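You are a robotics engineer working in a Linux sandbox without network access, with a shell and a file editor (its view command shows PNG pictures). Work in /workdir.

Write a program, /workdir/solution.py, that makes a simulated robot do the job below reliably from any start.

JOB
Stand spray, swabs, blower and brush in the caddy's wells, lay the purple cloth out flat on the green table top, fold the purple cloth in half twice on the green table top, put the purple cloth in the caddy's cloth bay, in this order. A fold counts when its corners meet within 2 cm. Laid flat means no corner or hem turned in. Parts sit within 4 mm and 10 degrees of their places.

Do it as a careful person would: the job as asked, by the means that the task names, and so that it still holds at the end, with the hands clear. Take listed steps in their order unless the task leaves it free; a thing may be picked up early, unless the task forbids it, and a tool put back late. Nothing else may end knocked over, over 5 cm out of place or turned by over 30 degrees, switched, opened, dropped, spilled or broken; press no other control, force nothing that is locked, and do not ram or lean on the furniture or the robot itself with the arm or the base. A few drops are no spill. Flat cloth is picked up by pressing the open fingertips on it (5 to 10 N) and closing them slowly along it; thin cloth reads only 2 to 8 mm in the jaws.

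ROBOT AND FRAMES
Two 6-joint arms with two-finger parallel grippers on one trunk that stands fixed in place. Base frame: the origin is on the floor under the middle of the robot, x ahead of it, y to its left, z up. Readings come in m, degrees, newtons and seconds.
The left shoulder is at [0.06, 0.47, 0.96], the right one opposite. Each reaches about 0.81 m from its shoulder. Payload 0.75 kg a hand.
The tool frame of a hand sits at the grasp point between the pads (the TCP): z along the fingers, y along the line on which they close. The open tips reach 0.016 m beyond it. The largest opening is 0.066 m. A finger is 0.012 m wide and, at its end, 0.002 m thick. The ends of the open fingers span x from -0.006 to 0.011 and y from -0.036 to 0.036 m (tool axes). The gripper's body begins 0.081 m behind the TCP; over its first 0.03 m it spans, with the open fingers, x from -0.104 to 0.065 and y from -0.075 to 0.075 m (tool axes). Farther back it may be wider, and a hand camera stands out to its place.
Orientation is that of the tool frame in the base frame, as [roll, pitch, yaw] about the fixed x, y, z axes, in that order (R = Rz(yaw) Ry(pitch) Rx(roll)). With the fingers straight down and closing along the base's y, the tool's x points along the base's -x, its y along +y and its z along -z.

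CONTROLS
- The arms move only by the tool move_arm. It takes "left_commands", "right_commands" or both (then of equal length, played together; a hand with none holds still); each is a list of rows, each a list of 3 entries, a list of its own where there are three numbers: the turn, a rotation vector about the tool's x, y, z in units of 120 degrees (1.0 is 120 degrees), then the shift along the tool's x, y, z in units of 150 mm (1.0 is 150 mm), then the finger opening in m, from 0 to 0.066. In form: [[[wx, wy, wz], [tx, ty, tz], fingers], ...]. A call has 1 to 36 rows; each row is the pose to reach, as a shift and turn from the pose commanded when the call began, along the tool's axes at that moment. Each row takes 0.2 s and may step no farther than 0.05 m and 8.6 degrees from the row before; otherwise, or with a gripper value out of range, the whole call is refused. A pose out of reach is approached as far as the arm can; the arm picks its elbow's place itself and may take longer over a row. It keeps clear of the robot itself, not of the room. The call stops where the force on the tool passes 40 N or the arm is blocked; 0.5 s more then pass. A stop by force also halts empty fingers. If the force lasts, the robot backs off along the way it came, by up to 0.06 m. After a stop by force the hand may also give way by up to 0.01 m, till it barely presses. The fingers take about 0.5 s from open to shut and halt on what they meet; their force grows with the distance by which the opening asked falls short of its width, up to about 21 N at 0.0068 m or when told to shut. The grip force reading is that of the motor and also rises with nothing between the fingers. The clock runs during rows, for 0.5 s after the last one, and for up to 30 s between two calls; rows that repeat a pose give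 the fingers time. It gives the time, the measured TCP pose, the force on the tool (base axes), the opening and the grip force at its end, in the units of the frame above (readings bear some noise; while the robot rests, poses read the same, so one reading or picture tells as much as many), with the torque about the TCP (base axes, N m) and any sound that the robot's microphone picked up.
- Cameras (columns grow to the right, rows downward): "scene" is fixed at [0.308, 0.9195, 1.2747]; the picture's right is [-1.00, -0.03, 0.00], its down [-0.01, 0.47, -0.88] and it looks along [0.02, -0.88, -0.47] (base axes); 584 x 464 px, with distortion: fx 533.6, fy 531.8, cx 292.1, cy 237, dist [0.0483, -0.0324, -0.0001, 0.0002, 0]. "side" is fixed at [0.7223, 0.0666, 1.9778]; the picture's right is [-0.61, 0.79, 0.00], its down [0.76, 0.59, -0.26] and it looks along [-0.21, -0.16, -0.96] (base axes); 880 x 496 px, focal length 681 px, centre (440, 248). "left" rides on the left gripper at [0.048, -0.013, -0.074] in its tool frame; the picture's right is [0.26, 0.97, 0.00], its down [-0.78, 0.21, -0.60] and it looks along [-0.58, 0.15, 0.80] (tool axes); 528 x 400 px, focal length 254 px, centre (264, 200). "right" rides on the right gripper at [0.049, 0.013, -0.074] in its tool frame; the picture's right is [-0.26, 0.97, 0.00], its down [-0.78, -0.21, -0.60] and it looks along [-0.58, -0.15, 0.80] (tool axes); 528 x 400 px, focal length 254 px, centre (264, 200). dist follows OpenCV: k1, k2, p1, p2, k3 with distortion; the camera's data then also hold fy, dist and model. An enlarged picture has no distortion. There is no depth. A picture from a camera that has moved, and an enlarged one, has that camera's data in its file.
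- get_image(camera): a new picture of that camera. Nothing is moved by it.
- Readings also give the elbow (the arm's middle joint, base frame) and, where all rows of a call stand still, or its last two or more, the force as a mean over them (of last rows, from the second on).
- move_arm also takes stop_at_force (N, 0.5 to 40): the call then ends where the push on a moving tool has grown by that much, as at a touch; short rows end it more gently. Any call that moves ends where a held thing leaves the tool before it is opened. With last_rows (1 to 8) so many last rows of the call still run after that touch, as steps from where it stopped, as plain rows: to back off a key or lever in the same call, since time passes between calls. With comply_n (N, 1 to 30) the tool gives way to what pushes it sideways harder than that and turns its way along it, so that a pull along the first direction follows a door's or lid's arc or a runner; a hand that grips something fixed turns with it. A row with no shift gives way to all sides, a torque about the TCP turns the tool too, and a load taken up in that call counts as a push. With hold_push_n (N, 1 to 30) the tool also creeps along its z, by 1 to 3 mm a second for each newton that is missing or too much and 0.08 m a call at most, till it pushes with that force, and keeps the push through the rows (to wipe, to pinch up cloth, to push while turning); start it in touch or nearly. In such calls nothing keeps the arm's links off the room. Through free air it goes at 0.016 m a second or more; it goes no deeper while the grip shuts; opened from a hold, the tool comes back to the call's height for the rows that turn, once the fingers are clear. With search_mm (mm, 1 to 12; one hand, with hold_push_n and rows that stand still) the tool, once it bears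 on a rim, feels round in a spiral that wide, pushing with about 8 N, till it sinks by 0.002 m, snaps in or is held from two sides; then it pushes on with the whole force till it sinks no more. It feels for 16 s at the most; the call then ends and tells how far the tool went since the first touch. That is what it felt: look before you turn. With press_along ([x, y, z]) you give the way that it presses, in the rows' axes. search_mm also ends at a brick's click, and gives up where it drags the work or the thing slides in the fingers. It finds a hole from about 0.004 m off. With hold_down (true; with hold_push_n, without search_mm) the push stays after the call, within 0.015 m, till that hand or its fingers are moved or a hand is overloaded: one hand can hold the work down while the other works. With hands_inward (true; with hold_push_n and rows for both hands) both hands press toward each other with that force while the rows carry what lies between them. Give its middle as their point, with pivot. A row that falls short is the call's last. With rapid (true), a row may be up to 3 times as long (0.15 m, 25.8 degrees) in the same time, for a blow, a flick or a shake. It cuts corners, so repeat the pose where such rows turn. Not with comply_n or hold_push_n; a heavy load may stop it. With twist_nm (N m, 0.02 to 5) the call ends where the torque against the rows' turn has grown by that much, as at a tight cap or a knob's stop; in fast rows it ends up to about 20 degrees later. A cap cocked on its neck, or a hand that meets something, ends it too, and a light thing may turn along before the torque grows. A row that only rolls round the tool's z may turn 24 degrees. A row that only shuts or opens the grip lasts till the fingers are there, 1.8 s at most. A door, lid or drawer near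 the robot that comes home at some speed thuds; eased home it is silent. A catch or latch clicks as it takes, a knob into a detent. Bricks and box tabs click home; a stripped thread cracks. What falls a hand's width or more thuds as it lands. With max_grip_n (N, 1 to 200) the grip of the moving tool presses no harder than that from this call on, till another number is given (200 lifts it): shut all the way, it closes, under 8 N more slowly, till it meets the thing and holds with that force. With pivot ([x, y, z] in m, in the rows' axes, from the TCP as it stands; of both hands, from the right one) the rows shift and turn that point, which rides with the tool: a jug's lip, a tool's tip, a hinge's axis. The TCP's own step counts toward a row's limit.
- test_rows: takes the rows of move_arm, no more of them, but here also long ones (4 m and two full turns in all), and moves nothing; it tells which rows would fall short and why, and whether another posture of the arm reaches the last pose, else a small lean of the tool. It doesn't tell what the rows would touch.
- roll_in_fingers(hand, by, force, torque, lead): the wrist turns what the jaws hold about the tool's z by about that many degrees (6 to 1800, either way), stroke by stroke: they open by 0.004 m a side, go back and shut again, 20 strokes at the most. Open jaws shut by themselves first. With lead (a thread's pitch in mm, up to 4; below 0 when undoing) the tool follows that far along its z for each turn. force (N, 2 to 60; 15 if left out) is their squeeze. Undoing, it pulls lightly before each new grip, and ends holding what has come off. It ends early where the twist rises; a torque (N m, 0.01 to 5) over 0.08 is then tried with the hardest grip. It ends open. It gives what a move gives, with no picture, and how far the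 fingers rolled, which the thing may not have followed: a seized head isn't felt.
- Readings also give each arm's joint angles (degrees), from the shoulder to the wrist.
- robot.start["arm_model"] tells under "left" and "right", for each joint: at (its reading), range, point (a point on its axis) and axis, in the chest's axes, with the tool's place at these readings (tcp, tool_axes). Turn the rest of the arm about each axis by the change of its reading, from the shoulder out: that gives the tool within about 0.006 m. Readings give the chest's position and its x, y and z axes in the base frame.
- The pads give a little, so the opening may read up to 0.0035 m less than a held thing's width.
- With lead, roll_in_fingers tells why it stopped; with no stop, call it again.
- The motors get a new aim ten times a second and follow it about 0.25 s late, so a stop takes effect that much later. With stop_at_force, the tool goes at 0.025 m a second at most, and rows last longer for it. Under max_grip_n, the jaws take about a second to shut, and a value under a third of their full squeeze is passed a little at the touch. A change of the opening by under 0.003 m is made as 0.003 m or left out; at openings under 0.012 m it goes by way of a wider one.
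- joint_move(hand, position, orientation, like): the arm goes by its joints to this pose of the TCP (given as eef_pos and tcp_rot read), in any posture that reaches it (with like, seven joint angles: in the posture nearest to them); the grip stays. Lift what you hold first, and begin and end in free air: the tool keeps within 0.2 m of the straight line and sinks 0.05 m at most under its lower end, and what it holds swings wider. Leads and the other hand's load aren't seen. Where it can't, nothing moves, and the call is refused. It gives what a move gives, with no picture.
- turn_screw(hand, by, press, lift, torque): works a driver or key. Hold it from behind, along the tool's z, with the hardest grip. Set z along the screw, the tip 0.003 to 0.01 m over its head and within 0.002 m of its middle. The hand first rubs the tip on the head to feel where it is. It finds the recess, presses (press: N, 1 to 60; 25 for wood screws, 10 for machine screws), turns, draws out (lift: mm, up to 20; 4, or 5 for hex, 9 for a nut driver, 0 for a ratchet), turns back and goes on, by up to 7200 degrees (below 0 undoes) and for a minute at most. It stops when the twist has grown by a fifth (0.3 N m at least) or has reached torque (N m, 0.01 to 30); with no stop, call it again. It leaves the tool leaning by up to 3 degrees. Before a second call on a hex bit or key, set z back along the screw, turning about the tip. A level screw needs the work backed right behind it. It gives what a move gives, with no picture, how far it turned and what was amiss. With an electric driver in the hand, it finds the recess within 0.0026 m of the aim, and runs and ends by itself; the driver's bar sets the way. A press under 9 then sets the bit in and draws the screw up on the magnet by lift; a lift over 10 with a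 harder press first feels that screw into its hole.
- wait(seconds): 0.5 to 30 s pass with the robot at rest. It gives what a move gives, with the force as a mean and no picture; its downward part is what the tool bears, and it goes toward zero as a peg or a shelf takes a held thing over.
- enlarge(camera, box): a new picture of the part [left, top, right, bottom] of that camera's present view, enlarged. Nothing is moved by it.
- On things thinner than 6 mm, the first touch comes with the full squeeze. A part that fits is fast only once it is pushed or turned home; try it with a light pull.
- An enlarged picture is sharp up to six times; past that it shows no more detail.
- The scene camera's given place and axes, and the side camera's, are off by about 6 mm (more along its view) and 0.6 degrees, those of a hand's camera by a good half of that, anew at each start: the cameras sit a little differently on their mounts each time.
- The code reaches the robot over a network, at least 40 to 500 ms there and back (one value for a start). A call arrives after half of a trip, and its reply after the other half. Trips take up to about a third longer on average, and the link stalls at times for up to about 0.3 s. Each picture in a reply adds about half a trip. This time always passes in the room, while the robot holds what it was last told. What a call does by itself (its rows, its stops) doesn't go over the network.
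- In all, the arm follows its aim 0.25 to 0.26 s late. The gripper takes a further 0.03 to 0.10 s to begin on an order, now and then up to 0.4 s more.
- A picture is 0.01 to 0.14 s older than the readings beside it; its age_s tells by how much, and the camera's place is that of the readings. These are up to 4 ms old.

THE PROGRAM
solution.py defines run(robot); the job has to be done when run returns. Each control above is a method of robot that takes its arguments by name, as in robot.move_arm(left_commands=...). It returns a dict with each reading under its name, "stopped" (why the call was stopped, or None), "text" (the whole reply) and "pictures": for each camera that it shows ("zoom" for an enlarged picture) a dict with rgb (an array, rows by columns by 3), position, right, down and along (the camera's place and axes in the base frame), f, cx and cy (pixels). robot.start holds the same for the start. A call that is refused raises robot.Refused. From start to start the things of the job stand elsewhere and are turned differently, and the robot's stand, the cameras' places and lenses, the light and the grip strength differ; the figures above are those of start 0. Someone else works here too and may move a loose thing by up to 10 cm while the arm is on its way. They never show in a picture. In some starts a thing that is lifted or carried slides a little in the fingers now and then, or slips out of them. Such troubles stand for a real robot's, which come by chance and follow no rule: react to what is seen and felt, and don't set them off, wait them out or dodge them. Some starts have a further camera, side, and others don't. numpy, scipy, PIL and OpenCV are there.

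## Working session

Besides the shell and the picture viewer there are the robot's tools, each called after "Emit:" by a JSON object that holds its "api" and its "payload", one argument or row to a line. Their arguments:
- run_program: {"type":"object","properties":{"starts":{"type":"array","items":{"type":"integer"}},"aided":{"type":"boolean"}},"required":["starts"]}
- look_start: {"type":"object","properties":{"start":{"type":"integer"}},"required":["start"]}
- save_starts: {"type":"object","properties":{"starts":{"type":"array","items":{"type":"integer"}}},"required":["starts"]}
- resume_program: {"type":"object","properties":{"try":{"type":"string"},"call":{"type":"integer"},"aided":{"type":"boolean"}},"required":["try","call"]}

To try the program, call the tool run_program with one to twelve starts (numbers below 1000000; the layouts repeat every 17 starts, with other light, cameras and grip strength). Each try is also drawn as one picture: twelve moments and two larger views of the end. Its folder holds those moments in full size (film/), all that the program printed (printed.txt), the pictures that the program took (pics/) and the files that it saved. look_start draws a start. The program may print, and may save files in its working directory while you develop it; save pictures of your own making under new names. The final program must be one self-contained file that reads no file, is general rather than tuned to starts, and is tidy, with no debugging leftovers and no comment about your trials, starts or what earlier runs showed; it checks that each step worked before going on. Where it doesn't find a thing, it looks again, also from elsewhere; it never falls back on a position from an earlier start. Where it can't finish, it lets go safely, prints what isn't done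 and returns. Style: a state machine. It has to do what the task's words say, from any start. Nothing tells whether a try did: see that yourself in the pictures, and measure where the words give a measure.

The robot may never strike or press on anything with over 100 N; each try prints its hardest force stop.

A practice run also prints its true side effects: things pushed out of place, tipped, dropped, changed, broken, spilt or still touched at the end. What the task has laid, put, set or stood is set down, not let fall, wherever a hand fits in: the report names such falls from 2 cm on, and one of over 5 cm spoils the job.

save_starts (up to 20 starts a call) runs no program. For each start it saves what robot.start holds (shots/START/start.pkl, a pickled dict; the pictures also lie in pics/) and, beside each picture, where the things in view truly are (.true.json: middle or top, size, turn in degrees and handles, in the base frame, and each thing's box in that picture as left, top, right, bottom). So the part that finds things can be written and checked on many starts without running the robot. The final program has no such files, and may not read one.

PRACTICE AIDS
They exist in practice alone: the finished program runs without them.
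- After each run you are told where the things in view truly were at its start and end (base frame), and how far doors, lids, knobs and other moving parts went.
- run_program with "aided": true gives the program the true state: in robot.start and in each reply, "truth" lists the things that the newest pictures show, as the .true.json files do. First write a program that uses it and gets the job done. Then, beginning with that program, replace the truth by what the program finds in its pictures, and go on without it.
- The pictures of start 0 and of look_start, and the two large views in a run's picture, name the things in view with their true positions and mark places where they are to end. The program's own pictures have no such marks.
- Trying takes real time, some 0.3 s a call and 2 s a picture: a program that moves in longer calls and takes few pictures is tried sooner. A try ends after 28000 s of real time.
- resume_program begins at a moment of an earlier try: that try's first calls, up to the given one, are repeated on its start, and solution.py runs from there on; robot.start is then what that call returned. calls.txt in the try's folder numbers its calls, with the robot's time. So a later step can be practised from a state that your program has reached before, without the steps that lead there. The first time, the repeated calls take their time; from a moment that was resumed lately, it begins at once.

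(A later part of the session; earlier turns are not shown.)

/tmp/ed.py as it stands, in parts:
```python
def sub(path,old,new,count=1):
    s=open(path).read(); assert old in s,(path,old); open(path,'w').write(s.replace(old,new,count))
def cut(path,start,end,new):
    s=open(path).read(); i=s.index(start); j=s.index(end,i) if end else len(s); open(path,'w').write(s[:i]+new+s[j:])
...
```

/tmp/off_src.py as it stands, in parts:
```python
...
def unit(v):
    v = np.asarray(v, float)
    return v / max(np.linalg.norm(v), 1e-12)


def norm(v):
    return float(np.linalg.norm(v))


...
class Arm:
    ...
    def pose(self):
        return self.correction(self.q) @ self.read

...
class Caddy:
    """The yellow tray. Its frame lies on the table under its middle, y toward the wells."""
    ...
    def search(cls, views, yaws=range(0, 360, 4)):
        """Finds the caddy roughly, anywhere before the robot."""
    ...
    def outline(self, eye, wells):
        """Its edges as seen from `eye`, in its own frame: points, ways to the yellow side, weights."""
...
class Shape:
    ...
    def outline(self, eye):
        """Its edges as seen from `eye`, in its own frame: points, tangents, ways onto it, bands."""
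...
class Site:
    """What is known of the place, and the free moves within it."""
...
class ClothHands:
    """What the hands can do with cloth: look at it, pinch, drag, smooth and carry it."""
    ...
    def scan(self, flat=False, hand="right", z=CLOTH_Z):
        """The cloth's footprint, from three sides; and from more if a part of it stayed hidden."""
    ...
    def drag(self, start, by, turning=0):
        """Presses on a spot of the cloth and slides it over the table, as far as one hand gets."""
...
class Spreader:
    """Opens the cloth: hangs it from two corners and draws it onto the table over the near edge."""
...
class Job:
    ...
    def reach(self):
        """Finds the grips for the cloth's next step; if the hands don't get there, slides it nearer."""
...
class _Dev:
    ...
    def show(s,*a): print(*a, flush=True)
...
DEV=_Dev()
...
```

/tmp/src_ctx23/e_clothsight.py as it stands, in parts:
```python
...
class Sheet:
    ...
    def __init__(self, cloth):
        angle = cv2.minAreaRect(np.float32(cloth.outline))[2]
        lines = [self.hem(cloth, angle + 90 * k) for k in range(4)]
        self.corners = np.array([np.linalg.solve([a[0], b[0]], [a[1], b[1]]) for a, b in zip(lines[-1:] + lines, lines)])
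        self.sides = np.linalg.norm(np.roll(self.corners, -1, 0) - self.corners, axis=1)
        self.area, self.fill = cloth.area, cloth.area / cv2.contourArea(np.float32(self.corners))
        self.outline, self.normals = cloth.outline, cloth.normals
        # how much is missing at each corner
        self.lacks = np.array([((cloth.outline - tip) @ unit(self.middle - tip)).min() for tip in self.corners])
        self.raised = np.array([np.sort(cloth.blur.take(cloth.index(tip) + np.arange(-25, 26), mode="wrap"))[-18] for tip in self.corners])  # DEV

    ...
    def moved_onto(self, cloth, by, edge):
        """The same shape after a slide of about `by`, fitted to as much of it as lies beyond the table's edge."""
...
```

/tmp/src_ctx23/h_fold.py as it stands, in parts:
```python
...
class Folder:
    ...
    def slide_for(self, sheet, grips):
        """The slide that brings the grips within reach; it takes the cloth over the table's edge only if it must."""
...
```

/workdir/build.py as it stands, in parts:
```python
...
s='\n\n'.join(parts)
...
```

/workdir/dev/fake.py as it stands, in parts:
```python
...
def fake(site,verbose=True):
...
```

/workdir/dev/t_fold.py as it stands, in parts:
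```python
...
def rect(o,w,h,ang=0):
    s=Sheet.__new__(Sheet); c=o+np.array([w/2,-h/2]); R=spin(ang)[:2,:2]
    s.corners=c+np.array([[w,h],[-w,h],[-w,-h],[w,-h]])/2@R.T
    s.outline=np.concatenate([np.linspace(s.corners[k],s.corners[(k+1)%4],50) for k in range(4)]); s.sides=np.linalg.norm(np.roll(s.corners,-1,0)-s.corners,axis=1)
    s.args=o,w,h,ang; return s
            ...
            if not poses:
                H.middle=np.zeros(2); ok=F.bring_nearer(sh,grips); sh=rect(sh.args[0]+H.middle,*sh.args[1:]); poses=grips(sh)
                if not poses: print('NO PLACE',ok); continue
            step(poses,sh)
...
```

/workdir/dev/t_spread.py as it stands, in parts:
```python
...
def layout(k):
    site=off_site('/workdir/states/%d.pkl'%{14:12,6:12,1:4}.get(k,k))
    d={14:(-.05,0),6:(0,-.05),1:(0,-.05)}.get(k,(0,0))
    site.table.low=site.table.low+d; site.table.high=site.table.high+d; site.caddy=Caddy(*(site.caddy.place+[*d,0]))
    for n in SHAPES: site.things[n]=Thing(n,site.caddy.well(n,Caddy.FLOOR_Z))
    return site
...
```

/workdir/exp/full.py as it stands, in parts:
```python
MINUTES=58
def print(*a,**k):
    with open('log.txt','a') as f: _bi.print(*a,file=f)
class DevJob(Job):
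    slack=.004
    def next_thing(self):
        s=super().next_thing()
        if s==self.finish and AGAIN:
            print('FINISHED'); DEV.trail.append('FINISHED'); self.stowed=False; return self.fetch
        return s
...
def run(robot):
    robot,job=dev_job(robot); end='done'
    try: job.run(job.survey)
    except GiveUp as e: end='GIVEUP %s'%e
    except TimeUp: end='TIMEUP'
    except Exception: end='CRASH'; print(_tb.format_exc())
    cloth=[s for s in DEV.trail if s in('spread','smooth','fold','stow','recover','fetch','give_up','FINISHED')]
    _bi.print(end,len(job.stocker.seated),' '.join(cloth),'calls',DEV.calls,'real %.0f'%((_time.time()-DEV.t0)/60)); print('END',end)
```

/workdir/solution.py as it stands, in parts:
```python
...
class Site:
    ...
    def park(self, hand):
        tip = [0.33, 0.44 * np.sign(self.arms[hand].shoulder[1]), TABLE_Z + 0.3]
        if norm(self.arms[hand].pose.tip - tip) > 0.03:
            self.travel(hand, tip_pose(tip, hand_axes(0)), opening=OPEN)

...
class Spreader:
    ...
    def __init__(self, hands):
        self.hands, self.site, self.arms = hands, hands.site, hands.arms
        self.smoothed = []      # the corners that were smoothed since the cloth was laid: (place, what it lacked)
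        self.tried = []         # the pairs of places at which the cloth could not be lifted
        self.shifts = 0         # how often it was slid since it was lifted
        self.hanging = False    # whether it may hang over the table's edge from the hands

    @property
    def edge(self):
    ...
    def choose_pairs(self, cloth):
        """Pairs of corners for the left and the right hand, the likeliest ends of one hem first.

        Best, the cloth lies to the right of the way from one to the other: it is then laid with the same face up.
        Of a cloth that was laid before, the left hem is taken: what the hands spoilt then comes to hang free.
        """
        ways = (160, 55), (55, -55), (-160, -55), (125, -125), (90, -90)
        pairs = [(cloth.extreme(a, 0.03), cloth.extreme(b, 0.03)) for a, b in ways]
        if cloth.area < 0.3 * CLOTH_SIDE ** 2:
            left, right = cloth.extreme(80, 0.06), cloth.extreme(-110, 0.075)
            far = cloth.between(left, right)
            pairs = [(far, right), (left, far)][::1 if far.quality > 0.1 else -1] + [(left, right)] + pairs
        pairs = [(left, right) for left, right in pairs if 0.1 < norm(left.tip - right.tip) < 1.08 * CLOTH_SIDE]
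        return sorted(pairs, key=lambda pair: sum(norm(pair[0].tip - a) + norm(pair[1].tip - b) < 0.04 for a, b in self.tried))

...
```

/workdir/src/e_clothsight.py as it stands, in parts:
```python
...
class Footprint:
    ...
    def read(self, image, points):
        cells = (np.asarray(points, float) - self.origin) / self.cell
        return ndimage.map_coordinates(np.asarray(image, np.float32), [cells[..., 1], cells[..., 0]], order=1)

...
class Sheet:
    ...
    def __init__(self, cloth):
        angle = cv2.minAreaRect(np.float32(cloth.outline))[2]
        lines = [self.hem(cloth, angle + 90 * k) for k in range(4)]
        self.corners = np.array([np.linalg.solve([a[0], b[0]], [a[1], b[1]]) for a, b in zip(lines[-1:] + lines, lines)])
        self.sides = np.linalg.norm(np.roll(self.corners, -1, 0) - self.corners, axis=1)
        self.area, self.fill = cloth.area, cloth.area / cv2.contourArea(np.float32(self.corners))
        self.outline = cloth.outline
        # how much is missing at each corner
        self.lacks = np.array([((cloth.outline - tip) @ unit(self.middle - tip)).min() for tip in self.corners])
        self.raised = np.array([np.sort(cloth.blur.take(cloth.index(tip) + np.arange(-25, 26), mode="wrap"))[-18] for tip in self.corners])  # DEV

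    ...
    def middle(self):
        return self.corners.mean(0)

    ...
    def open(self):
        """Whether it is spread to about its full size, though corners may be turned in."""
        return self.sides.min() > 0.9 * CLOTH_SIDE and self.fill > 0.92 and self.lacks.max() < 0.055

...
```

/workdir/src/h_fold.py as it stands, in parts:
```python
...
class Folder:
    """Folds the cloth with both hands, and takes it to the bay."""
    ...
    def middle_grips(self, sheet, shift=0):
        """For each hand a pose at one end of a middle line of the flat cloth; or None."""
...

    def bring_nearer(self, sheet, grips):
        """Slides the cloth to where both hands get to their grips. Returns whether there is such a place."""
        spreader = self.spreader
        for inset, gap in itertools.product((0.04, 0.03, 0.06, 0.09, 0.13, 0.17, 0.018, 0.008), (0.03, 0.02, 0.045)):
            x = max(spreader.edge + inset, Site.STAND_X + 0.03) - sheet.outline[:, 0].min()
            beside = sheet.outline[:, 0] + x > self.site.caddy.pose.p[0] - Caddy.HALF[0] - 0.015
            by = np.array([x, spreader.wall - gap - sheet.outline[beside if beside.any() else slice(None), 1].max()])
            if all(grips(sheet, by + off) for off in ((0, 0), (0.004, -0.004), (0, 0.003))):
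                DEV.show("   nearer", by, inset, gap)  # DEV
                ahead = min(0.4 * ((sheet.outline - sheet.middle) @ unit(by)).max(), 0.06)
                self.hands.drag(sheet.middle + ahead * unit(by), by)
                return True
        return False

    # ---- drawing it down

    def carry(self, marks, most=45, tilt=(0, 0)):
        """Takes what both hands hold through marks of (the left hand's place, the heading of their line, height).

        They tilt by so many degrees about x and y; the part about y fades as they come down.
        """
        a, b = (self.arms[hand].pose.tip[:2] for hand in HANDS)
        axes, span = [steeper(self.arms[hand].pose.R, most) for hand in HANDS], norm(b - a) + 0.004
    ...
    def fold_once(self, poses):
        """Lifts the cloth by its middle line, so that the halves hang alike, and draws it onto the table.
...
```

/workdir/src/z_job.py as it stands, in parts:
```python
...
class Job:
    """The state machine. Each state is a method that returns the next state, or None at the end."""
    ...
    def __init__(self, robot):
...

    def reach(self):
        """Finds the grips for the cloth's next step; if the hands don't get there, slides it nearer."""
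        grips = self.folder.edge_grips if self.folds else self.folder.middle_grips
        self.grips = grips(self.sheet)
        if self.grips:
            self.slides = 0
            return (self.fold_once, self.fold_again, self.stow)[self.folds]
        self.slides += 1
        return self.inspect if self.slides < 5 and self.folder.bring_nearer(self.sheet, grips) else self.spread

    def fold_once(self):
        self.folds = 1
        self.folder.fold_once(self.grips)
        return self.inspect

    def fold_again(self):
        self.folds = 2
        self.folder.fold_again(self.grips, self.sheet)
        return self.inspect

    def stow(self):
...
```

```bash
cd /workdir; cat > dev/t_map2.py <<'E'
import sys; sys.path.insert(0,'/workdir/dev'); a=sys.argv[1:]; sys.argv[1:]=[]
from t_fold import *
for k in map(int,a):
    site=layout(k); fake(site,False); H=ClothHands(site); S=Spreader(H); F=Folder(S)
    print('layout',k,'edge %.3f wall %.3f'%(S.edge,S.wall),site.caddy.place,Caddy.HALF)
    for ang in (-30,-15,-6,0,5,10,15,22,30,45):
        sh=rect(np.zeros(2),.312,.312,ang); row=[]
        for gap in (.01,.02,.03):
            o=''
            for inset in (-.04,-.025,-.01,0,.01,.02,.03,.04):
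                x=S.edge+inset-sh.outline[:,0].min(); beside=sh.outline[:,0]+x>site.caddy.pose.p[0]-Caddy.HALF[0]-.015
                o+='#' if F.middle_grips(sh,np.array([x,S.wall-gap-sh.outline[beside,1].max()])) else '.'
            row.append(o[:3]+'|'+o[3:])
        print('  %3d'%ang,*row)
E
python dev/t_map2.py 8 0 & python dev/t_map2.py 1 > /tmp/o.txt; wait; cat /tmp/o.txt
```

```text
layout 8 edge 0.327 wall -0.026 [0.5479 0.1485 0.0417] (0.105, 0.17)
  -30 ...|..... ...|..... ...|.....
  -15 ...|..... ...|..... ...|.....
   -6 ...|..... ...|..... ...|.....
    0 ###|..... ##.|..... ##.|.....
    5 ##.|..... ##.|..... #..|.....
   10 ##.|..... ##.|..... ##.|.....
   15 #.#|..... #..|..... #..|.....
   22 ##.|..... #..|..... #..|.....
   30 ##.|..... #..|..... ...|.....
   45 ...|..... ...|..... ...|.....
layout 0 edge 0.335 wall 0.018 [ 0.5544  0.1884 -0.0004] (0.105, 0.17)
  -30 #..|..... ...|..... ...|.....
  -15 ...|..... ...|..... ...|.....
   -6 #..|..... ##.|..... ##.|.....
    0 ###|#.... ###|###.. ###|###..
    5 ###|####. ###|####. ###|#.#..
   10 ###|##.## ###|#..#. ###|.....
   15 ###|##..# ###|#.... ###|.....
   22 ###|#.... ###|..... ##.|.....
   30 ###|##... ###|#.... ###|##...
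   45 ###|##... ###|..... ##.|.....
layout 1 edge 0.283 wall -0.023 [0.4899 0.1502 0.0329] (0.105, 0.17)
  -30 ...|..... ...|..... ...|.....
  -15 ...|..... ...|..... ...|.....
   -6 #.#|..... ###|..... ##.|.....
    0 ###|##... ###|##### ###|#####
    5 ###|##### ###|##### ###|#####
   10 ###|##### ###|##### ###|#.##.
   15 ###|##.## ###|#.... ###|.....
   22 ###|#.... ###|..... ##.|.....
   30 ###|##... ###|..... ###|#....
   45 ###|..... #..|..... ...|.....
```

```bash
cd /workdir; grep -H "misfit" runs/0[5-9]*/log.txt runs/051*/printed.txt | sed 's/runs.//;s/.log.txt//;s/ nearer//' | tr -s ' ' | tr '\n' ';'; python - <<'E'
exec(open('/tmp/ed.py').read())
old=open('/tmp/src_ctx23/e_clothsight.py').read()
open(e,'w').write(old.replace("        self.outline, self.normals = cloth.outline, cloth.normals\n","        self.outline = cloth.outline\n"))
cut(h,"    def bring_nearer(","    # ---- drawing it down",'''    def slide_for(self, sheet, grips):
        """The slide after which both hands get to their grips, over the table's edge only if it must be; or None."""
        spreader, front = self.spreader, self.site.caddy.pose.p[0] - Caddy.HALF[0] - 0.015
        insets = 0.04, 0.03, 0.06, 0.09, 0.13, 0.17, 0.018, 0.008, -0.012, -0.025, -0.045
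        for inset, gap in itertools.product(insets, (0.028, 0.018, 0.045)):
            x = max(spreader.edge + inset, Site.STAND_X + 0.03) - sheet.outline[:, 0].min()
            beside = sheet.outline[:, 0] + x > min(front, sheet.middle[0] + x)
            by = np.array([x, spreader.wall - gap - sheet.outline[beside, 1].max()])
            if all(grips(sheet, by + off) for off in ((0, 0), (0.004, -0.004), (0, 0.003))):
                DEV.show("   nearer", by, inset, gap)  # DEV
                return by
        return None

    def slide(self, sheet, by):
        ahead = min(0.4 * ((sheet.outline - sheet.middle) @ unit(by)).max(), 0.06)
        self.hands.drag(sheet.middle + ahead * unit(by), by)

''')
cut(z,"    def reach(self):","    def fold_once(self):",'''    def reach(self):
        """Finds the grips for the cloth's next step; if the hands don't get there, slides it nearer."""
        grips = self.folder.edge_grips if self.folds else self.folder.middle_grips
        self.grips = grips(self.sheet)
        if self.grips:
            self.slides = 0
            return (self.fold_once, self.fold_again, self.stow)[self.folds]
        self.slides += 1
        by = self.folder.slide_for(self.sheet, grips)
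        if by is None or self.slides > 4:
            return self.spread
        self.folder.slide(self.sheet, by)
        if self.sheet.outline[:, 0].min() + by[0] > self.spreader.edge:
            return self.inspect
        self.cloth = self.hands.scan(flat=True)     # a part of it now hangs over the table's edge
        self.sheet = self.sheet.moved_onto(self.cloth, by, self.spreader.edge)
        DEV.show("   misfit %.4f" % self.sheet.misfit)  # DEV
        return self.reach if self.sheet.misfit < 0.005 else self.inspect

''')
sub('dev/t_fold.py',"H.middle=np.zeros(2); ok=F.bring_nearer(sh,grips); sh=rect(sh.args[0]+H.middle,*sh.args[1:]); poses=grips(sh)\n                if not poses: print('NO PLACE',ok); continue","by=F.slide_for(sh,grips)\n                if by is None: print('NO PLACE'); continue\n                H.middle=np.zeros(2); F.slide(sh,by); sh=rect(sh.args[0]+by,*sh.args[1:]); poses=grips(sh)")
E
python build.py exp/full.py; (ANG='[0,-5,7]' W=1 python dev/t_fold.py 1 0 8 > /tmp/o1.txt 2>&1 &  ANG='[-5,-9]' W=1 python dev/t_fold.py 1 1 6 > /tmp/o2.txt 2>&1; wait); cat /tmp/o1.txt /tmp/o2.txt | grep -i "====\|^--\|nearer\|trouble\|NO PLACE\|HIT\|FAR\|CLASH\|Error\|line \|cpu" | grep -v "   far" | sed 's/\[ *0.*\] \[.*//' | cut -c1-130 | tr '\n' '|' | sed 's/|====/\n/g'
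```

```text
051_start0: [-0.0011 0.0855] misfit 0.0028;051_start7: [-0.0017 -0.0353] misfit 0.0053;051_start9: [-0.0315 0.0854] misfit 0.0016;077_start29: [-0.017 -0.0349] misfit 0.0040;084_start18: [-0.0314 0.0252] misfit 0.0038;084_start19: [-0.0211 -0.0118] misfit 0.0034;084_start23: [-0.0118 -0.0173] misfit 0.0035;084_start30: [-0.045 -0.004] misfit 0.0031;094_start34: [0.0001 0.0698] misfit 0.0036;094_start34: [0.0017 0.0168] misfit 0.0014;094_start42: [-0.0577 0.0737] misfit 0.0021;built 3104 lines
==== layout 0 0 |-- 1|cpu 0.5
 layout 0 -5 |-- 1|   nearer [-0.0321  0.0049] -0.025 0.028|cpu 1.1
 layout 0 7 |-- 1|cpu 0.5
 layout 8 0 |-- 1|   nearer [-0.045 -0.006] -0.025 0.028|cpu 1.0
 layout 8 -5 |-- 1|NO PLACE|cpu 0.4
 layout 8 7 |-- 1|   nearer [-0.0473 -0.0027] -0.045 0.028|cpu 1.1
 layout 1 -5 |-- 1|   nearer [-0.0191  0.0027] -0.012 0.028|cpu 1.0
 layout 1 -9 |-- 1|   nearer [-0.0427  0.0125] -0.045 0.028|cpu 1.1
 layout 6 -5 |-- 1|cpu 0.5
 layout 6 -9 |-- 1|   nearer [-0.0247  0.0086] -0.012 0.028|cpu 1.1|
```

```bash
cd /workdir; for r in runs/094_start*; do echo "$(basename $r | cut -c10-): $(cat $r/printed.txt | head -1 | sed 's/spread/S/g;s/smooth/m/g;s/recover/R/g;s/fold/F/g' | cut -c1-100) | $(grep -o 'scan d[0-9]* area [0-9.]*' $r/log.txt | awk '{printf "%d ",$4*100}')"; done; grep -h "trouble" runs/09[34]*/log.txt | sed 's/[0-9.]\+/N/g' | cut -c1-110 | sort | uniq -c | sort -rn
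```

```text
34: TIMEUP 4 S S m m m F S S S S S S S calls 475 real 58 | 23 27 96 96 99 98 97 96 56 55 44 48 49 62 62 
35: TIMEUP 4 S S m S F R S F F S S S calls 584 real 58 | 23 25 97 96 101 97 102 52 30 32 33 
37: TIMEUP 4 S S F F S S S S S S calls 448 real 58 | 23 24 100 51 28 28 70 79 81 64 
38: TIMEUP 4 S S S S S S S S m calls 409 real 58 | 19 20 69 73 72 74 65 86 95 
41: TIMEUP 4 S S S S F F S S S S S calls 473 real 58 | 20 21 24 87 99 51 27 26 31 42 45 
42: TIMEUP 4 S S S S S S S S m F S S calls 579 real 59 | 26 27 56 56 60 70 81 83 96 99 96 53 52 
43: TIMEUP 4 S S S S S S S F F calls 469 real 58 | 21 24 23 27 70 69 90 99 53 
45: TIMEUP 4 S S S S S S m m S S m m S m S calls 492 real 58 | 25 30 39 43 45 81 88 94 94 93 100 101 101 99 99 
46: TIMEUP 4 S S R S S S S R S S S S F calls 431 real 58 | 22 24 25 33 50 50 26 32 65 67 100 
48: TIMEUP 4 S S S R S S S S S calls 395 real 58 | 25 28 75 27 42 45 82 90 
49: TIMEUP 4 S S S S m F F S S S calls 487 real 58 | 18 18 76 83 99 98 50 28 30 63 
50: done 0 R R R R R R R R give_up calls 383 real 17 | 
     25 trouble: the cloth is not to be seen
      8 trouble: the spray was not found
      4 trouble: the cloth was not carried to the end (it slipped out)
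      2 trouble: a hand got no proper hold of the cloth
      1 trouble: the right hand got no hold of the cloth
```

```bash
cd /workdir; python - <<'E'
exec(open('/tmp/ed.py').read())
sub(g,"        self.hanging = False    # whether it may hang over the table's edge from the hands\n","        self.hanging = False    # whether it may hang over the table's edge from the hands\n        self.doubled = False    # whether it was last laid as a strip, with its open edge to the right\n")
sub(g,"        ways = (160, 55), (55, -55), (-160, -55), (125, -125), (90, -90)\n","        ways = [(-135, -45)] * self.doubled + [(160, 55), (55, -55), (-160, -55), (125, -125), (90, -90)]\n")
sub(g,"                    self.shifts = 0\n                    overturned","                    self.shifts, self.doubled = 0, False\n                    overturned")
sub(z,"        self.folder.fold_once(self.grips)\n","        self.folder.fold_once(self.grips)\n        self.spreader.doubled = True\n")
sub(z,"        self.folds = 2\n","        self.folds, self.spreader.doubled = 2, False\n")
sub('exp/full.py',"MINUTES=58","MINUTES=70")
sub('exp/full.py',"    slack=.004\n","    slack=property(lambda s:(.004,.008,.02)[s.folds])\n")
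sub('exp/full.py',"'fold','stow'","'fold_once','fold_again','stow'")
E
python build.py exp/full.py; python -m pyflakes solution.py 2>/dev/null | head; cat > /tmp/t_job.py <<'E'
import sys; sys.path.insert(0,'/workdir/dev'); sys.argv[1:]=[]
from t_fold import *
site=layout(4); fake(site,False)
job=Job.__new__(Job); G=Job.__init__.__globals__; k1,k2=G['Site'],G['Rig']; G['Site']=lambda r:site; G['Rig']=lambda r:None; job.__init__(None); G['Site'],G['Rig']=k1,k2
H=job.hands; H.make_sure=lambda h:None; H.middle=np.zeros(2); job.folder.far_corner=lambda g,a:g; job.stocker.check_caddy=lambda:None
S=job.spreader
for n,sh in enumerate((rect(np.array([.3,S.wall-.022]),.31,.31),rect(np.array([.344,S.wall-.025]),.31,.155),rect(np.array([.36,S.wall-.026]),.16,.157))):
    job.folds=n; job.sheet=sh; s=job.reach(); print(s.__name__,s().__name__); site.park('left'); site.park('right')
job.folds=1; job.sheet=rect(np.array([.3,S.wall-.025]),.31,.155); print(job.reach().__name__)
E
python /tmp/t_job.py 2>&1 | grep -v "level\|ridge\|widths" | tail; sed -n '/    def inspect/,/    def spread/p' src/z_job.py
```

```text
built 3106 lines
fold_once inspect
   far [ 0.519  -0.1561] [ 0.175 -0.003]
fold_again inspect
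stow check_bay
   nearer [ 0.023 -0.02 ] 0.04 0.045
inspect
    def inspect(self):
        """Looks at the cloth, and goes on from the shape that it has."""
        self.count("get the cloth into shape", 80)
        self.cloth = self.hands.scan(flat=self.folds > 0)
        self.sheet = Sheet(self.cloth)
        DEV.sheet(self.site, self.sheet)  # DEV
        if self.site.caddy.beyond_bay(self.cloth.middle[None])[0] < 0:
            return self.check_bay
        while self.folds and not self.sheet.folded(self.folds, self.slack):
            self.folds -= 1
        if self.folds:
            self.neat &= self.sheet.folded(self.folds, self.SLACK)
            return self.reach
        if self.spreader.rough_corners(self.sheet):
            return self.smooth
        self.neat = self.sheet.flat(self.SLACK)
        return self.reach if self.sheet.flat(self.slack) else self.spread

    def spread(self):
```

Emit:
{"api": "run_program", "payload": {
  "starts": [51,52,53,54,55,57,58,59,61,62,63,65],
  "aided": true
}}

```text
start 51: the program ran to its end; ended at 1111 s after 573 calls; force stops 0; side effects: none; picture: runs/095_start51/film.png
truly, at the start (base frame, m): blue spray bottle middle [0.383, 0.363, 0.79], turned -73.0 degrees; white swab pot middle [0.384, 0.099, 0.777], turned -104.0 degrees; red dust blower middle [0.397, 0.283, 0.794], turned -102.0 degrees; dusting brush middle [0.426, -0.048, 0.793], turned -92.0 degrees; purple cloth middle [0.571, -0.291, 0.756], its own corners [[0.569, -0.184, 0.741], [0.54, -0.269, 0.741], [0.559, -0.428, 0.741], [0.637, -0.219, 0.741]], 25% lying open; green table top top [0.586, -0.108, 0.74], turned 90.0 degrees; caddy's cloth bay top [0.55, 0.126, 0.744], turned -90.0 degrees; yellow cleaning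 caddy middle [0.55, 0.19, 0.753], turned -90.0 degrees
truly, at the end (base frame, m): blue spray bottle middle [0.627, 0.325, 0.794], turned -54.0 degrees; white swab pot middle [0.578, 0.325, 0.781], turned -72.0 degrees; red dust blower middle [0.521, 0.326, 0.798], turned -90.0 degrees; dusting brush middle [0.471, 0.326, 0.797], turned -41.0 degrees; purple cloth middle [0.563, -0.179, 0.747], its own corners [[0.639, -0.138, 0.742], [0.693, -0.218, 0.755], [0.694, -0.24, 0.741], [0.414, -0.269, 0.741]], 46% lying open; green table top top [0.586, -0.108, 0.74], turned 90.0 degrees; caddy's cloth bay top [0.549, 0.127, 0.744], turned -90.0 degrees; yellow cleaning caddy middle [0.55, 0.192, 0.753], turned -90.0 degrees
TIMEUP 4 spread spread spread spread spread fold_once fold_again spread spread spread spread spread spread spread calls 573 real 70

start 52: the program ran to its end; ended at 1154 s after 602 calls; force stops 0; side effects: cc cloth is still touched; picture: runs/095_start52/film.png
truly, at the start (base frame, m): blue spray bottle middle [0.306, 0.267, 0.79], turned 93.0 degrees; white swab pot middle [0.325, 0.344, 0.777], turned 157.0 degrees; red dust blower middle [0.342, 0.102, 0.794], turned -179.0 degrees; dusting brush middle [0.364, -0.125, 0.793], turned 58.0 degrees; purple cloth middle [0.583, -0.287, 0.755], its own corners [[0.62, -0.194, 0.741], [0.562, -0.254, 0.741], [0.531, -0.408, 0.741], [0.672, -0.254, 0.741]], 24% lying open; green table top top [0.536, -0.158, 0.74], turned 90.0 degrees; caddy's cloth bay top [0.5, 0.076, 0.744], turned -90.0 degrees; yellow cleaning caddy middle [0.5, 0.14, 0.753], turned -90.0 degrees
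truly, at the end (base frame, m): blue spray bottle middle [0.577, 0.274, 0.794], turned 142.0 degrees; white swab pot middle [0.528, 0.274, 0.781], turned 161.0 degrees; red dust blower middle [0.471, 0.274, 0.798], turned -167.0 degrees; dusting brush middle [0.421, 0.274, 0.797], turned 92.0 degrees; purple cloth middle [0.367, -0.228, 0.955], its own corners [[0.378, -0.398, 0.827], [0.365, -0.095, 0.795], [0.397, -0.106, 1.075], [0.403, -0.363, 1.084]], 16% lying open; green table top top [0.536, -0.158, 0.74], turned 90.0 degrees; caddy's cloth bay top [0.5, 0.075, 0.744], turned -90.0 degrees
TIMEUP 4 spread spread fold_once fold_again spread spread spread spread spread spread spread spread spread spread spread calls 602 real 70

start 53: the program ran to its end; ended at 1173 s after 675 calls; force stops 0; side effects: cc cloth is still touched; picture: runs/095_start53/film.png
truly, at the start (base frame, m): blue spray bottle middle [0.393, -0.064, 0.79], turned -43.0 degrees; white swab pot middle [0.376, 0.125, 0.777], turned 11.0 degrees; red dust blower middle [0.392, 0.261, 0.794], turned -163.0 degrees; dusting brush middle [0.463, -0.053, 0.793], turned -91.0 degrees; purple cloth middle [0.514, -0.256, 0.759], its own corners [[0.554, -0.138, 0.741], [0.504, -0.201, 0.741], [0.423, -0.349, 0.741], [0.574, -0.265, 0.742]], 19% lying open; green table top top [0.586, -0.108, 0.74], turned 90.0 degrees; caddy's cloth bay top [0.55, 0.126, 0.744], turned -90.0 degrees; yellow cleaning caddy middle [0.55, 0.19, 0.753], turned -90.0 degrees
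truly, at the end (base frame, m): blue spray bottle middle [0.627, 0.325, 0.794], turned -14.0 degrees; white swab pot middle [0.578, 0.326, 0.781], turned 42.0 degrees; red dust blower middle [0.521, 0.325, 0.798], turned -119.0 degrees; dusting brush middle [0.471, 0.326, 0.797], turned -44.0 degrees; purple cloth middle [0.512, -0.104, 0.744], its own corners [[0.672, -0.144, 0.742], [0.414, -0.187, 0.745], [0.416, -0.192, 0.761], [0.661, -0.158, 0.752]], 44% lying open; green table top top [0.586, -0.108, 0.74], turned 90.0 degrees; caddy's cloth bay top [0.55, 0.127, 0.744], turned -90.0 degrees; yellow cleaning caddy middle [0.55, 0.191, 0.753], turned -90.0 degrees
TIMEUP 4 spread spread spread spread spread spread spread fold_once fold_again recover fold_again recover fold_again recover fold_again calls 675 real 71

start 54: the program ran to its end; ended at 1108 s after 583 calls; force stops 0; side effects: cc cloth is still touched; picture: runs/095_start54/film.png
truly, at the start (base frame, m): blue spray bottle middle [0.345, 0.308, 0.79], turned 56.0 degrees; white swab pot middle [0.314, 0.147, 0.777], turned -174.0 degrees; red dust blower middle [0.334, 0.237, 0.794], turned -68.0 degrees; dusting brush middle [0.306, 0.041, 0.793], turned -149.0 degrees; purple cloth middle [0.588, -0.215, 0.753], its own corners [[0.579, -0.1, 0.75], [0.541, -0.179, 0.741], [0.562, -0.34, 0.741], [0.681, -0.206, 0.741]], 24% lying open; green table top top [0.537, -0.108, 0.74], turned 90.0 degrees; caddy's cloth bay top [0.5, 0.126, 0.744], turned -90.0 degrees; yellow cleaning caddy middle [0.5, 0.19, 0.753], turned -90.0 degrees
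truly, at the end (base frame, m): blue spray bottle middle [0.577, 0.324, 0.794], turned 105.0 degrees; white swab pot middle [0.528, 0.324, 0.781], turned -140.0 degrees; red dust blower middle [0.47, 0.325, 0.798], turned -48.0 degrees; dusting brush middle [0.421, 0.324, 0.797], turned -95.0 degrees; purple cloth middle [0.379, -0.087, 0.754], its own corners [[0.458, -0.14, 0.768], [0.441, -0.165, 0.756], [0.321, -0.017, 0.741], [0.444, -0.142, 0.769]], 24% lying open; green table top top [0.537, -0.108, 0.74], turned 90.0 degrees; caddy's cloth bay top [0.5, 0.126, 0.744], turned -90.0 degrees; yellow cleaning caddy middle [0.5, 0.19, 0.753], turned -90.0 degrees
TIMEUP 4 spread spread spread spread spread smooth spread smooth spread fold_once fold_again spread spread spread spread spread calls 583 real 71

start 55: the program ran to its end; ended at 1202 s after 554 calls; force stops 0; side effects: cc cloth is still touched; picture: runs/095_start55/film.png
truly, at the start (base frame, m): blue spray bottle middle [0.47, 0.416, 0.79], turned 52.0 degrees; white swab pot middle [0.353, 0.114, 0.777], turned -90.0 degrees; red dust blower middle [0.34, -0.086, 0.794], turned 46.0 degrees; dusting brush middle [0.345, 0.265, 0.793], turned 165.0 degrees; purple cloth middle [0.505, -0.21, 0.756], its own corners [[0.49, -0.1, 0.741], [0.473, -0.185, 0.74], [0.472, -0.333, 0.741], [0.578, -0.176, 0.741]], 21% lying open; green table top top [0.536, -0.108, 0.74], turned 90.0 degrees; caddy's cloth bay top [0.5, 0.126, 0.744], turned -90.0 degrees; yellow cleaning caddy middle [0.5, 0.19, 0.753], turned -90.0 degrees
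truly, at the end (base frame, m): blue spray bottle middle [0.577, 0.326, 0.794], turned -60.0 degrees; white swab pot middle [0.528, 0.324, 0.781], turned -86.0 degrees; red dust blower middle [0.471, 0.324, 0.798], turned 91.0 degrees; dusting brush middle [0.421, 0.324, 0.797], turned 165.0 degrees; purple cloth middle [0.458, -0.163, 0.745], its own corners [[0.429, -0.088, 0.741], [0.338, -0.039, 0.742], [0.299, -0.287, 0.741], [0.565, -0.263, 0.74]], 68% lying open; green table top top [0.536, -0.108, 0.74], turned 90.0 degrees; caddy's cloth bay top [0.5, 0.125, 0.744], turned -90.0 degrees; yellow cleaning caddy middle [0.5, 0.19, 0.753], turned -90.0 degrees
TIMEUP 4 spread spread smooth spread smooth fold_once fold_again stow FINISHED fetch spread spread spread spread spread spread calls 554 real 70

start 57: the program ran to its end; ended at 1027 s after 556 calls; force stops 0; side effects: none; picture: runs/095_start57/film.png
truly, at the start (base frame, m): blue spray bottle middle [0.308, 0.324, 0.79], turned -14.0 degrees; white swab pot middle [0.31, -0.099, 0.777], turned -27.0 degrees; red dust blower middle [0.258, 0.215, 0.794], turned 77.0 degrees; dusting brush middle [0.27, 0.0, 0.793], turned 87.0 degrees; purple cloth middle [0.443, -0.366, 0.759], its own corners [[0.427, -0.244, 0.741], [0.413, -0.341, 0.741], [0.442, -0.511, 0.741], [0.493, -0.34, 0.741]], 21% lying open; green table top top [0.486, -0.158, 0.74], turned 90.0 degrees; caddy's cloth bay top [0.45, 0.076, 0.744], turned -90.0 degrees; yellow cleaning caddy middle [0.45, 0.14, 0.753], turned -90.0 degrees
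truly, at the end (base frame, m): blue spray bottle middle [0.528, 0.276, 0.794], turned -7.0 degrees; white swab pot middle [0.48, 0.277, 0.781], turned 9.0 degrees; red dust blower middle [0.422, 0.276, 0.798], turned 116.0 degrees; dusting brush middle [0.373, 0.277, 0.797], turned 135.0 degrees; purple cloth middle [0.437, -0.138, 0.745], its own corners [[0.261, -0.133, 0.741], [0.546, -0.226, 0.741], [0.584, -0.223, 0.749], [0.295, -0.215, 0.741]], 47% lying open; green table top top [0.486, -0.158, 0.74], turned 90.0 degrees; caddy's cloth bay top [0.45, 0.078, 0.744], turned -90.0 degrees; yellow cleaning caddy middle [0.451, 0.142, 0.753], turned -90.0 degrees
TIMEUP 4 spread spread spread smooth smooth fold_once fold_again stow FINISHED fetch spread spread spread spread calls 556 real 70

start 58: the program ran to its end; ended at 1120 s after 604 calls; force stops 0; side effects: cc cloth is still touched; picture: runs/095_start58/film.png
truly, at the start (base frame, m): blue spray bottle middle [0.285, 0.325, 0.79], turned -148.0 degrees; white swab pot middle [0.269, 0.172, 0.777], turned -81.0 degrees; red dust blower middle [0.289, 0.252, 0.794], turned -107.0 degrees; dusting brush middle [0.397, -0.101, 0.793], turned 140.0 degrees; purple cloth middle [0.426, -0.286, 0.757], its own corners [[0.453, -0.18, 0.741], [0.405, -0.267, 0.74], [0.349, -0.389, 0.741], [0.497, -0.272, 0.741]], 21% lying open; green table top top [0.486, -0.108, 0.74], turned 90.0 degrees; caddy's cloth bay top [0.45, 0.126, 0.744], turned -90.0 degrees; yellow cleaning caddy middle [0.45, 0.19, 0.753], turned -90.0 degrees
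truly, at the end (base frame, m): blue spray bottle middle [0.528, 0.327, 0.794], turned -102.0 degrees; white swab pot middle [0.478, 0.327, 0.781], turned -52.0 degrees; red dust blower middle [0.422, 0.327, 0.798], turned -86.0 degrees; dusting brush middle [0.372, 0.327, 0.797], turned 173.0 degrees; purple cloth middle [0.375, -0.173, 0.745], its own corners [[0.239, -0.333, 0.749], [0.528, -0.296, 0.772], [0.522, -0.046, 0.78], [0.218, -0.025, 0.737]], 89% lying open; green table top top [0.486, -0.108, 0.74], turned 90.0 degrees; caddy's cloth bay top [0.451, 0.128, 0.744], turned -90.0 degrees; yellow cleaning caddy middle [0.451, 0.193, 0.753], turned -90.0 degrees
TIMEUP 4 spread spread spread spread fold_once fold_again stow FINISHED fetch spread spread spread spread spread calls 604 real 70

start 59: the program ran to its end; ended at 1115 s after 608 calls; force stops 0; side effects: cc cloth is still touched; picture: runs/095_start59/film.png
truly, at the start (base frame, m): blue spray bottle middle [0.382, 0.226, 0.79], turned 176.0 degrees; white swab pot middle [0.383, 0.048, 0.777], turned -91.0 degrees; red dust blower middle [0.388, 0.308, 0.794], turned 49.0 degrees; dusting brush middle [0.436, -0.126, 0.793], turned -31.0 degrees; purple cloth middle [0.645, -0.292, 0.754], its own corners [[0.637, -0.18, 0.741], [0.604, -0.265, 0.741], [0.595, -0.412, 0.741], [0.7, -0.298, 0.742]], 27% lying open; green table top top [0.586, -0.158, 0.74], turned 90.0 degrees; caddy's cloth bay top [0.55, 0.076, 0.744], turned -90.0 degrees; yellow cleaning caddy middle [0.55, 0.14, 0.753], turned -90.0 degrees
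truly, at the end (base frame, m): blue spray bottle middle [0.627, 0.274, 0.794], turned -151.0 degrees; white swab pot middle [0.579, 0.274, 0.781], turned -59.0 degrees; red dust blower middle [0.522, 0.274, 0.798], turned 51.0 degrees; dusting brush middle [0.471, 0.275, 0.797], turned 22.0 degrees; purple cloth middle [0.483, -0.12, 0.744], its own corners [[0.545, -0.22, 0.753], [0.555, -0.216, 0.741], [0.551, -0.195, 0.741], [0.445, -0.093, 0.753]], 28% lying open; green table top top [0.586, -0.158, 0.74], turned 90.0 degrees; caddy's cloth bay top [0.551, 0.076, 0.744], turned -90.0 degrees; yellow cleaning caddy middle [0.551, 0.14, 0.753], turned -90.0 degrees
TIMEUP 4 spread spread spread spread spread spread spread spread fold_once fold_again stow calls 608 real 70

start 61: the program ran to its end; ended at 1061 s after 488 calls; force stops 0; side effects: cc cloth is still touched; picture: runs/095_start61/film.png
truly, at the start (base frame, m): blue spray bottle middle [0.339, 0.039, 0.79], turned -131.0 degrees; white swab pot middle [0.328, 0.124, 0.777], turned -54.0 degrees; red dust blower middle [0.325, 0.372, 0.794], turned 102.0 degrees; dusting brush middle [0.35, 0.262, 0.793], turned 44.0 degrees; purple cloth middle [0.547, -0.225, 0.762], its own corners [[0.535, -0.107, 0.741], [0.516, -0.201, 0.741], [0.536, -0.353, 0.741], [0.583, -0.186, 0.741]], 19% lying open; green table top top [0.537, -0.108, 0.74], turned 90.0 degrees; caddy's cloth bay top [0.5, 0.126, 0.744], turned -90.0 degrees; yellow cleaning caddy middle [0.5, 0.19, 0.753], turned -90.0 degrees
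truly, at the end (base frame, m): blue spray bottle middle [0.577, 0.325, 0.794], turned -105.0 degrees; white swab pot middle [0.528, 0.326, 0.781], turned -19.0 degrees; red dust blower middle [0.472, 0.325, 0.798], turned 102.0 degrees; dusting brush middle [0.42, 0.325, 0.797], turned 42.0 degrees; purple cloth middle [0.512, -0.194, 0.747], its own corners [[0.452, -0.274, 0.742], [0.465, -0.277, 0.742], [0.63, -0.039, 0.748], [0.35, -0.112, 0.741]], 46% lying open; green table top top [0.537, -0.108, 0.74], turned 90.0 degrees; caddy's cloth bay top [0.5, 0.126, 0.744], turned -90.0 degrees; yellow cleaning caddy middle [0.5, 0.191, 0.753], turned -90.0 degrees
TIMEUP 4 spread spread spread spread spread spread spread spread spread spread spread spread spread spread calls 488 real 70

start 62: the program ran to its end; ended at 1179 s after 660 calls; force stops 0; side effects: cc cloth is still touched; picture: runs/095_start62/film.png
truly, at the start (base frame, m): blue spray bottle middle [0.338, 0.325, 0.79], turned -48.0 degrees; white swab pot middle [0.332, 0.181, 0.777], turned 66.0 degrees; red dust blower middle [0.379, -0.07, 0.794], turned -85.0 degrees; dusting brush middle [0.318, 0.401, 0.793], turned 159.0 degrees; purple cloth middle [0.555, -0.207, 0.755], its own corners [[0.555, -0.087, 0.741], [0.498, -0.162, 0.741], [0.531, -0.348, 0.745], [0.63, -0.185, 0.741]], 26% lying open; green table top top [0.536, -0.108, 0.74], turned 90.0 degrees; caddy's cloth bay top [0.5, 0.126, 0.744], turned -90.0 degrees; yellow cleaning caddy middle [0.5, 0.19, 0.753], turned -90.0 degrees
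truly, at the end (base frame, m): blue spray bottle middle [0.571, 0.328, 0.794], turned -111.0 degrees; white swab pot middle [0.521, 0.327, 0.781], turned 96.0 degrees; red dust blower middle [0.464, 0.326, 0.798], turned -45.0 degrees; dusting brush middle [0.415, 0.326, 0.797], turned 164.0 degrees; purple cloth middle [0.486, 0.142, 0.788], its own corners [[0.558, 0.125, 0.773], [0.564, 0.084, 0.745], [0.572, 0.1, 0.745], [0.558, 0.118, 0.805]], 18% lying open; green table top top [0.536, -0.108, 0.74], turned 90.0 degrees; caddy's cloth bay top [0.496, 0.128, 0.744], turned -89.0 degrees; yellow cleaning caddy middle [0.496, 0.193, 0.753], turned -89.0 degrees
TIMEUP 4 spread spread spread spread spread smooth smooth spread smooth spread fold_once fold_again stow fetch calls 660 real 70

start 63: the program ran to its end; ended at 1214 s after 559 calls; force stops 0; side effects: none; picture: runs/095_start63/film.png
truly, at the start (base frame, m): blue spray bottle middle [0.259, 0.268, 0.79], turned -91.0 degrees; white swab pot middle [0.282, 0.407, 0.777], turned -134.0 degrees; red dust blower middle [0.296, 0.2, 0.794], turned 79.0 degrees; dusting brush middle [0.423, -0.036, 0.793], turned 76.0 degrees; purple cloth middle [0.48, -0.183, 0.756], its own corners [[0.473, -0.072, 0.741], [0.448, -0.149, 0.741], [0.43, -0.322, 0.745], [0.561, -0.164, 0.741]], 24% lying open; green table top top [0.486, -0.108, 0.74], turned 90.0 degrees; caddy's cloth bay top [0.45, 0.126, 0.744], turned -90.0 degrees; yellow cleaning caddy middle [0.45, 0.19, 0.753], turned -90.0 degrees
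truly, at the end (base frame, m): blue spray bottle middle [0.527, 0.324, 0.794], turned -18.0 degrees; white swab pot middle [0.477, 0.324, 0.781], turned -138.0 degrees; red dust blower middle [0.421, 0.324, 0.798], turned 90.0 degrees; dusting brush middle [0.372, 0.324, 0.797], turned 101.0 degrees; purple cloth middle [0.378, -0.071, 0.755], its own corners [[0.387, -0.121, 0.741], [0.413, -0.054, 0.743], [0.495, -0.088, 0.746], [0.499, -0.068, 0.745]], 24% lying open; green table top top [0.486, -0.108, 0.74], turned 90.0 degrees; caddy's cloth bay top [0.45, 0.125, 0.744], turned -90.0 degrees; yellow cleaning caddy middle [0.45, 0.19, 0.753], turned -90.0 degrees
TIMEUP 4 spread spread spread spread spread spread spread spread smooth fold_once fold_again stow FINISHED fetch spread calls 559 real 70

start 65: the program ran to its end; ended at 1143 s after 617 calls; force stops 0; side effects: cc cloth is still touched; picture: runs/095_start65/film.png
truly, at the start (base frame, m): blue spray bottle middle [0.241, 0.327, 0.79], turned 9.0 degrees; white swab pot middle [0.23, 0.119, 0.777], turned -56.0 degrees; red dust blower middle [0.229, 0.233, 0.794], turned 4.0 degrees; dusting brush middle [0.227, -0.075, 0.793], turned -28.0 degrees; purple cloth middle [0.395, -0.216, 0.754], its own corners [[0.383, -0.095, 0.741], [0.348, -0.18, 0.74], [0.341, -0.326, 0.741], [0.454, -0.198, 0.741]], 26% lying open; green table top top [0.436, -0.108, 0.74], turned 90.0 degrees; caddy's cloth bay top [0.4, 0.126, 0.744], turned -90.0 degrees; yellow cleaning caddy middle [0.4, 0.19, 0.753], turned -90.0 degrees
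truly, at the end (base frame, m): blue spray bottle middle [0.474, 0.325, 0.794], turned -2.0 degrees; white swab pot middle [0.426, 0.324, 0.781], turned 49.0 degrees; red dust blower middle [0.369, 0.325, 0.798], turned -12.0 degrees; dusting brush middle [0.32, 0.324, 0.797], turned -28.0 degrees; purple cloth middle [0.366, -0.144, 0.749], its own corners [[0.479, 0.011, 0.762], [0.276, -0.098, 0.759], [0.334, -0.352, 0.751], [0.321, -0.121, 0.741]], 42% lying open; green table top top [0.436, -0.108, 0.74], turned 90.0 degrees; caddy's cloth bay top [0.4, 0.126, 0.744], turned -90.0 degrees; yellow cleaning caddy middle [0.399, 0.19, 0.753], turned -90.0 degrees
TIMEUP 4 spread spread spread spread fold_once fold_again stow FINISHED fetch spread spread spread spread spread spread spread spread calls 617 real 71
```

```bash
cd /workdir; cat > /tmp/sq4.py <<'E'
import glob,re,ast,numpy as np,itertools,os,sys
for f in sorted(glob.glob('/workdir/runs/%s*/'%sys.argv[1])):
    L=open(f+'log.txt').read().splitlines(); st=''; o=[]; ev=''
    for i,l in enumerate(L):
        m=re.match(r'(fold_once|fold_again|stow|fetch)\b.* t ([\d.]+)',l)
        if m: st=m[1]; t=m[2]; ev=''
        if st and re.search('wedged|trouble|widths|!!',l): ev+=' '+l.strip().replace('widths ','').replace('0.00','')[:50]
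        m=re.search(r'(\w+) d(\d+) area ([\d.]+).*open \S+ (\[\[.*\]\])',l)
        if m and st:
            C=np.array(ast.literal_eval(m[4])); D=np.linalg.norm(C[:,None]-C,axis=2)
            sh=re.search(r'sheet (\[.*?\]) fill (\S+) lacks (\[.*?\])',L[i+1]) if i+1<len(L) else None
            sh=' '.join(sh.groups()).replace(',','') if sh else ''
            if st=='fold_once': r=str(sorted(D[np.triu_indices(4,1)].astype(int).tolist())[:2])
            else: r='max %d adj %d %s'%(D.max(),max(D[k,k-1] for k in range(4)),str((C-np.r_[np.median(C[:,:2],0).round(),0]).astype(int).tolist()).replace(',',''))
            if st!='fetch': print(f.split('start')[-1][:-1],st[-5:],'t',t.split('.')[0],'d'+m[2],r,sh,ev)
            st=''
E
python /tmp/sq4.py 095
```

```text
51 _once t 511 d015 [39, 49] [170 323 170 310] 1.00 [2 -2 1 6]  [17, 17]
51 again t 603 d022 max 54 adj 54 [[-17 20 4] [-3 -20 13] [2 -26 1] [5 28 1]] [178 158 184 164] 1.00 [1 2 0 9]  !! wedged 1 ['right'] !! wedged 2 ['right'] [26, 17]
52 _once t 372 d009 [9, 20] [154 316 151 320] 1.01 [4 -2 -2 -1]  [19, 19]
52 again t 458 d014 max 185 adj 185 [[14 -19 2] [-11 -8 1] [10 7 1] [-122 105 22]] [147 151 192 182] 0.99 [-4 6 4 19]  !! move_arm stopped in row 3 (right hand): the hel !! move_arm stopped in row 1 (left hand): the held [27, 22]
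53 _once t 635 d020 [6, 13] [159 319 153 313] 0.99 [7 0 -1 1]  [16, 16]
53 again t 718 d024 max 299 adj 292 [[147 24 3] [-141 -12 1] [-150 -14 2] [141 13 13]] [156 314 156 300] 1.01 [4 0 5 0]  !! wedged 1 ['left'] !! wedged 2 ['left'] trouble: a hand got no proper hold of the cloth
53 again t 847 d027 max 285 adj 282 [[144 26 3] [-136 -14 1] [-138 -14 23] [137 15 12]] [155 319 157 287] 1.01 [6 0 8 1]  !! wedged 2 ['left', 'right'] trouble: a hand got no proper hold of the cloth
53 again t 1003 d032 max 292 adj 289 [[148 32 2] [-137 -19 2] [-140 -19 18] [138 19 12]] [157 318 156 292] 1.01 [8 0 8 1]  !! wedged 1 ['left'] !! wedged 2 ['left'] trouble: a hand got no proper hold of the cloth
54 _once t 728 d025 [11, 21] [157 320 154 311] 1.00 [5 0 -1 4]  [17, 17]
54 again t 802 d030 max 38 adj 38 [[4 9 18] [-4 -10 2] [3 -14 2] [-3 19 21]] [185 166 161 151] 0.97 [10 23 3 3]  !! move_arm stopped in row 1 (right hand): the hel [22, 25]
55 _once t 565 d013 [9, 22] [155 315 152 318] 1.01 [6 -2 -2 0]  [17, 17]
55 again t 666 d018 max 32 adj 32 [[7 -6 12] [-7 5 1] [6 19 1] [-8 -7 15]] [170 164 156 161] 1.00 [2 13 1 4]  [34, 26]
55 stow t 790 d025 max 21 adj 21 [[5 0 17] [-4 0 5] [4 10 5] [-9 0 19]] [156 154 160 162] 1.01 [4 -1 2 5]  [24, 36]
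57 _once t 504 d015 [10, 24] [158 318 153 310] 1.01 [5 0 -1 1]  [16, 16]
57 again t 587 d020 max 138 adj 138 [[5 8 5] [-104 78 20] [3 -10 13] [-2 -9 3]] [158 159 163 158] 1.01 [5 3 9 0]  [32, 16]
57 stow t 703 d029 max 57 adj 57 [[10 22 13] [-39 -7 6] [-3 -6 21] [3 5 11]] [171 149 152 171] 0.99 [15 7 2 3]  !! wedged 1 ['right'] [36, 2]
58 _once t 587 d017 [10, 20] [158 318 155 312] 1.01 [5 2 -2 1]  [18, 18]
58 again t 663 d022 max 23 adj 23 [[2 16 1] [-15 4 12] [3 -4 13] [-3 -4 1]] [161 150 158 165] 1.01 [2 0 6 8]  [22, 22]
58 stow t 774 d030 max 34 adj 34 [[6 12 9] [-25 -2 17] [0 1 22] [0 -8 5]] [159 160 159 169] 1.00 [8 1 4 12]  !! wedged 1 ['right'] [22, 34]
59 _once t 791 d025 [19, 72] [151 317 164 309] 1.01 [5 1 0 1]  [16, 16]
59 again t 872 d032 max 165 adj 161 [[-1 -13 12] [7 -10 1] [0 10 1] [-109 107 14]] [157 172 161 170] 1.00 [2 1 7 5]  !! wedged 1 ['left'] !! wedged 2 ['left'] [23, 16]
62 _once t 861 d026 [12, 23] [163 317 152 313] 1.01 [4 0 -1 1]  [18, 18]
62 again t 930 d031 max 31 adj 31 [[12 -6 8] [-4 2 1] [4 24 1] [-9 -3 12]] [175 166 158 169] 0.98 [1 19 2 8]  !! move_arm stopped in row 1 (left hand): the held [3, 25]
62 stow t 1032 d040 max 70 adj 70 [[2 -13 12] [-1 13 5] [7 32 5] [-27 -29 14]] [204 165 150 163] 0.95 [16 24 7 2]  !! wedged 1 ['right'] !! wedged 2 ['right'] [25, 35]
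63 _once t 800 d025 [14, 16] [154 317 154 314] 1.00 [10 -2 -2 4]  [17, 17]
63 again t 893 d030 max 155 adj 155 [[4 6 1] [-4 -17 1] [14 -5 9] [-112 86 10]] [153 171 174 164] 0.99 [1 0 12 9]  [27, 2]
63 stow t 1036 d038 max 68 adj 68 [[3 54 5] [4 -6 5] [-3 0 19] [-39 0 10]] [168 152 171 169] 0.99 [1 8 3 14]  [24, 17]
65 _once t 550 d017 [12, 24] [150 321 150 315] 1.01 [3 0 5 3]  [18, 18]
65 again t 631 d022 max 21 adj 21 [[5 2 2] [3 10 1] [-7 -3 15] [-4 -2 5]] [161 158 156 160] 1.01 [6 0 2 4]  !! move_arm stopped in row 1 (right hand): the hel [27, 21]
65 stow t 729 d029 max 48 adj 48 [[8 5 10] [9 20 11] [-22 -17 17] [-8 -5 9]] [179 152 149 168] 0.99 [19 0 6 1]  !! move_arm stopped in row 1 (right hand): the hel [36, 27]
```

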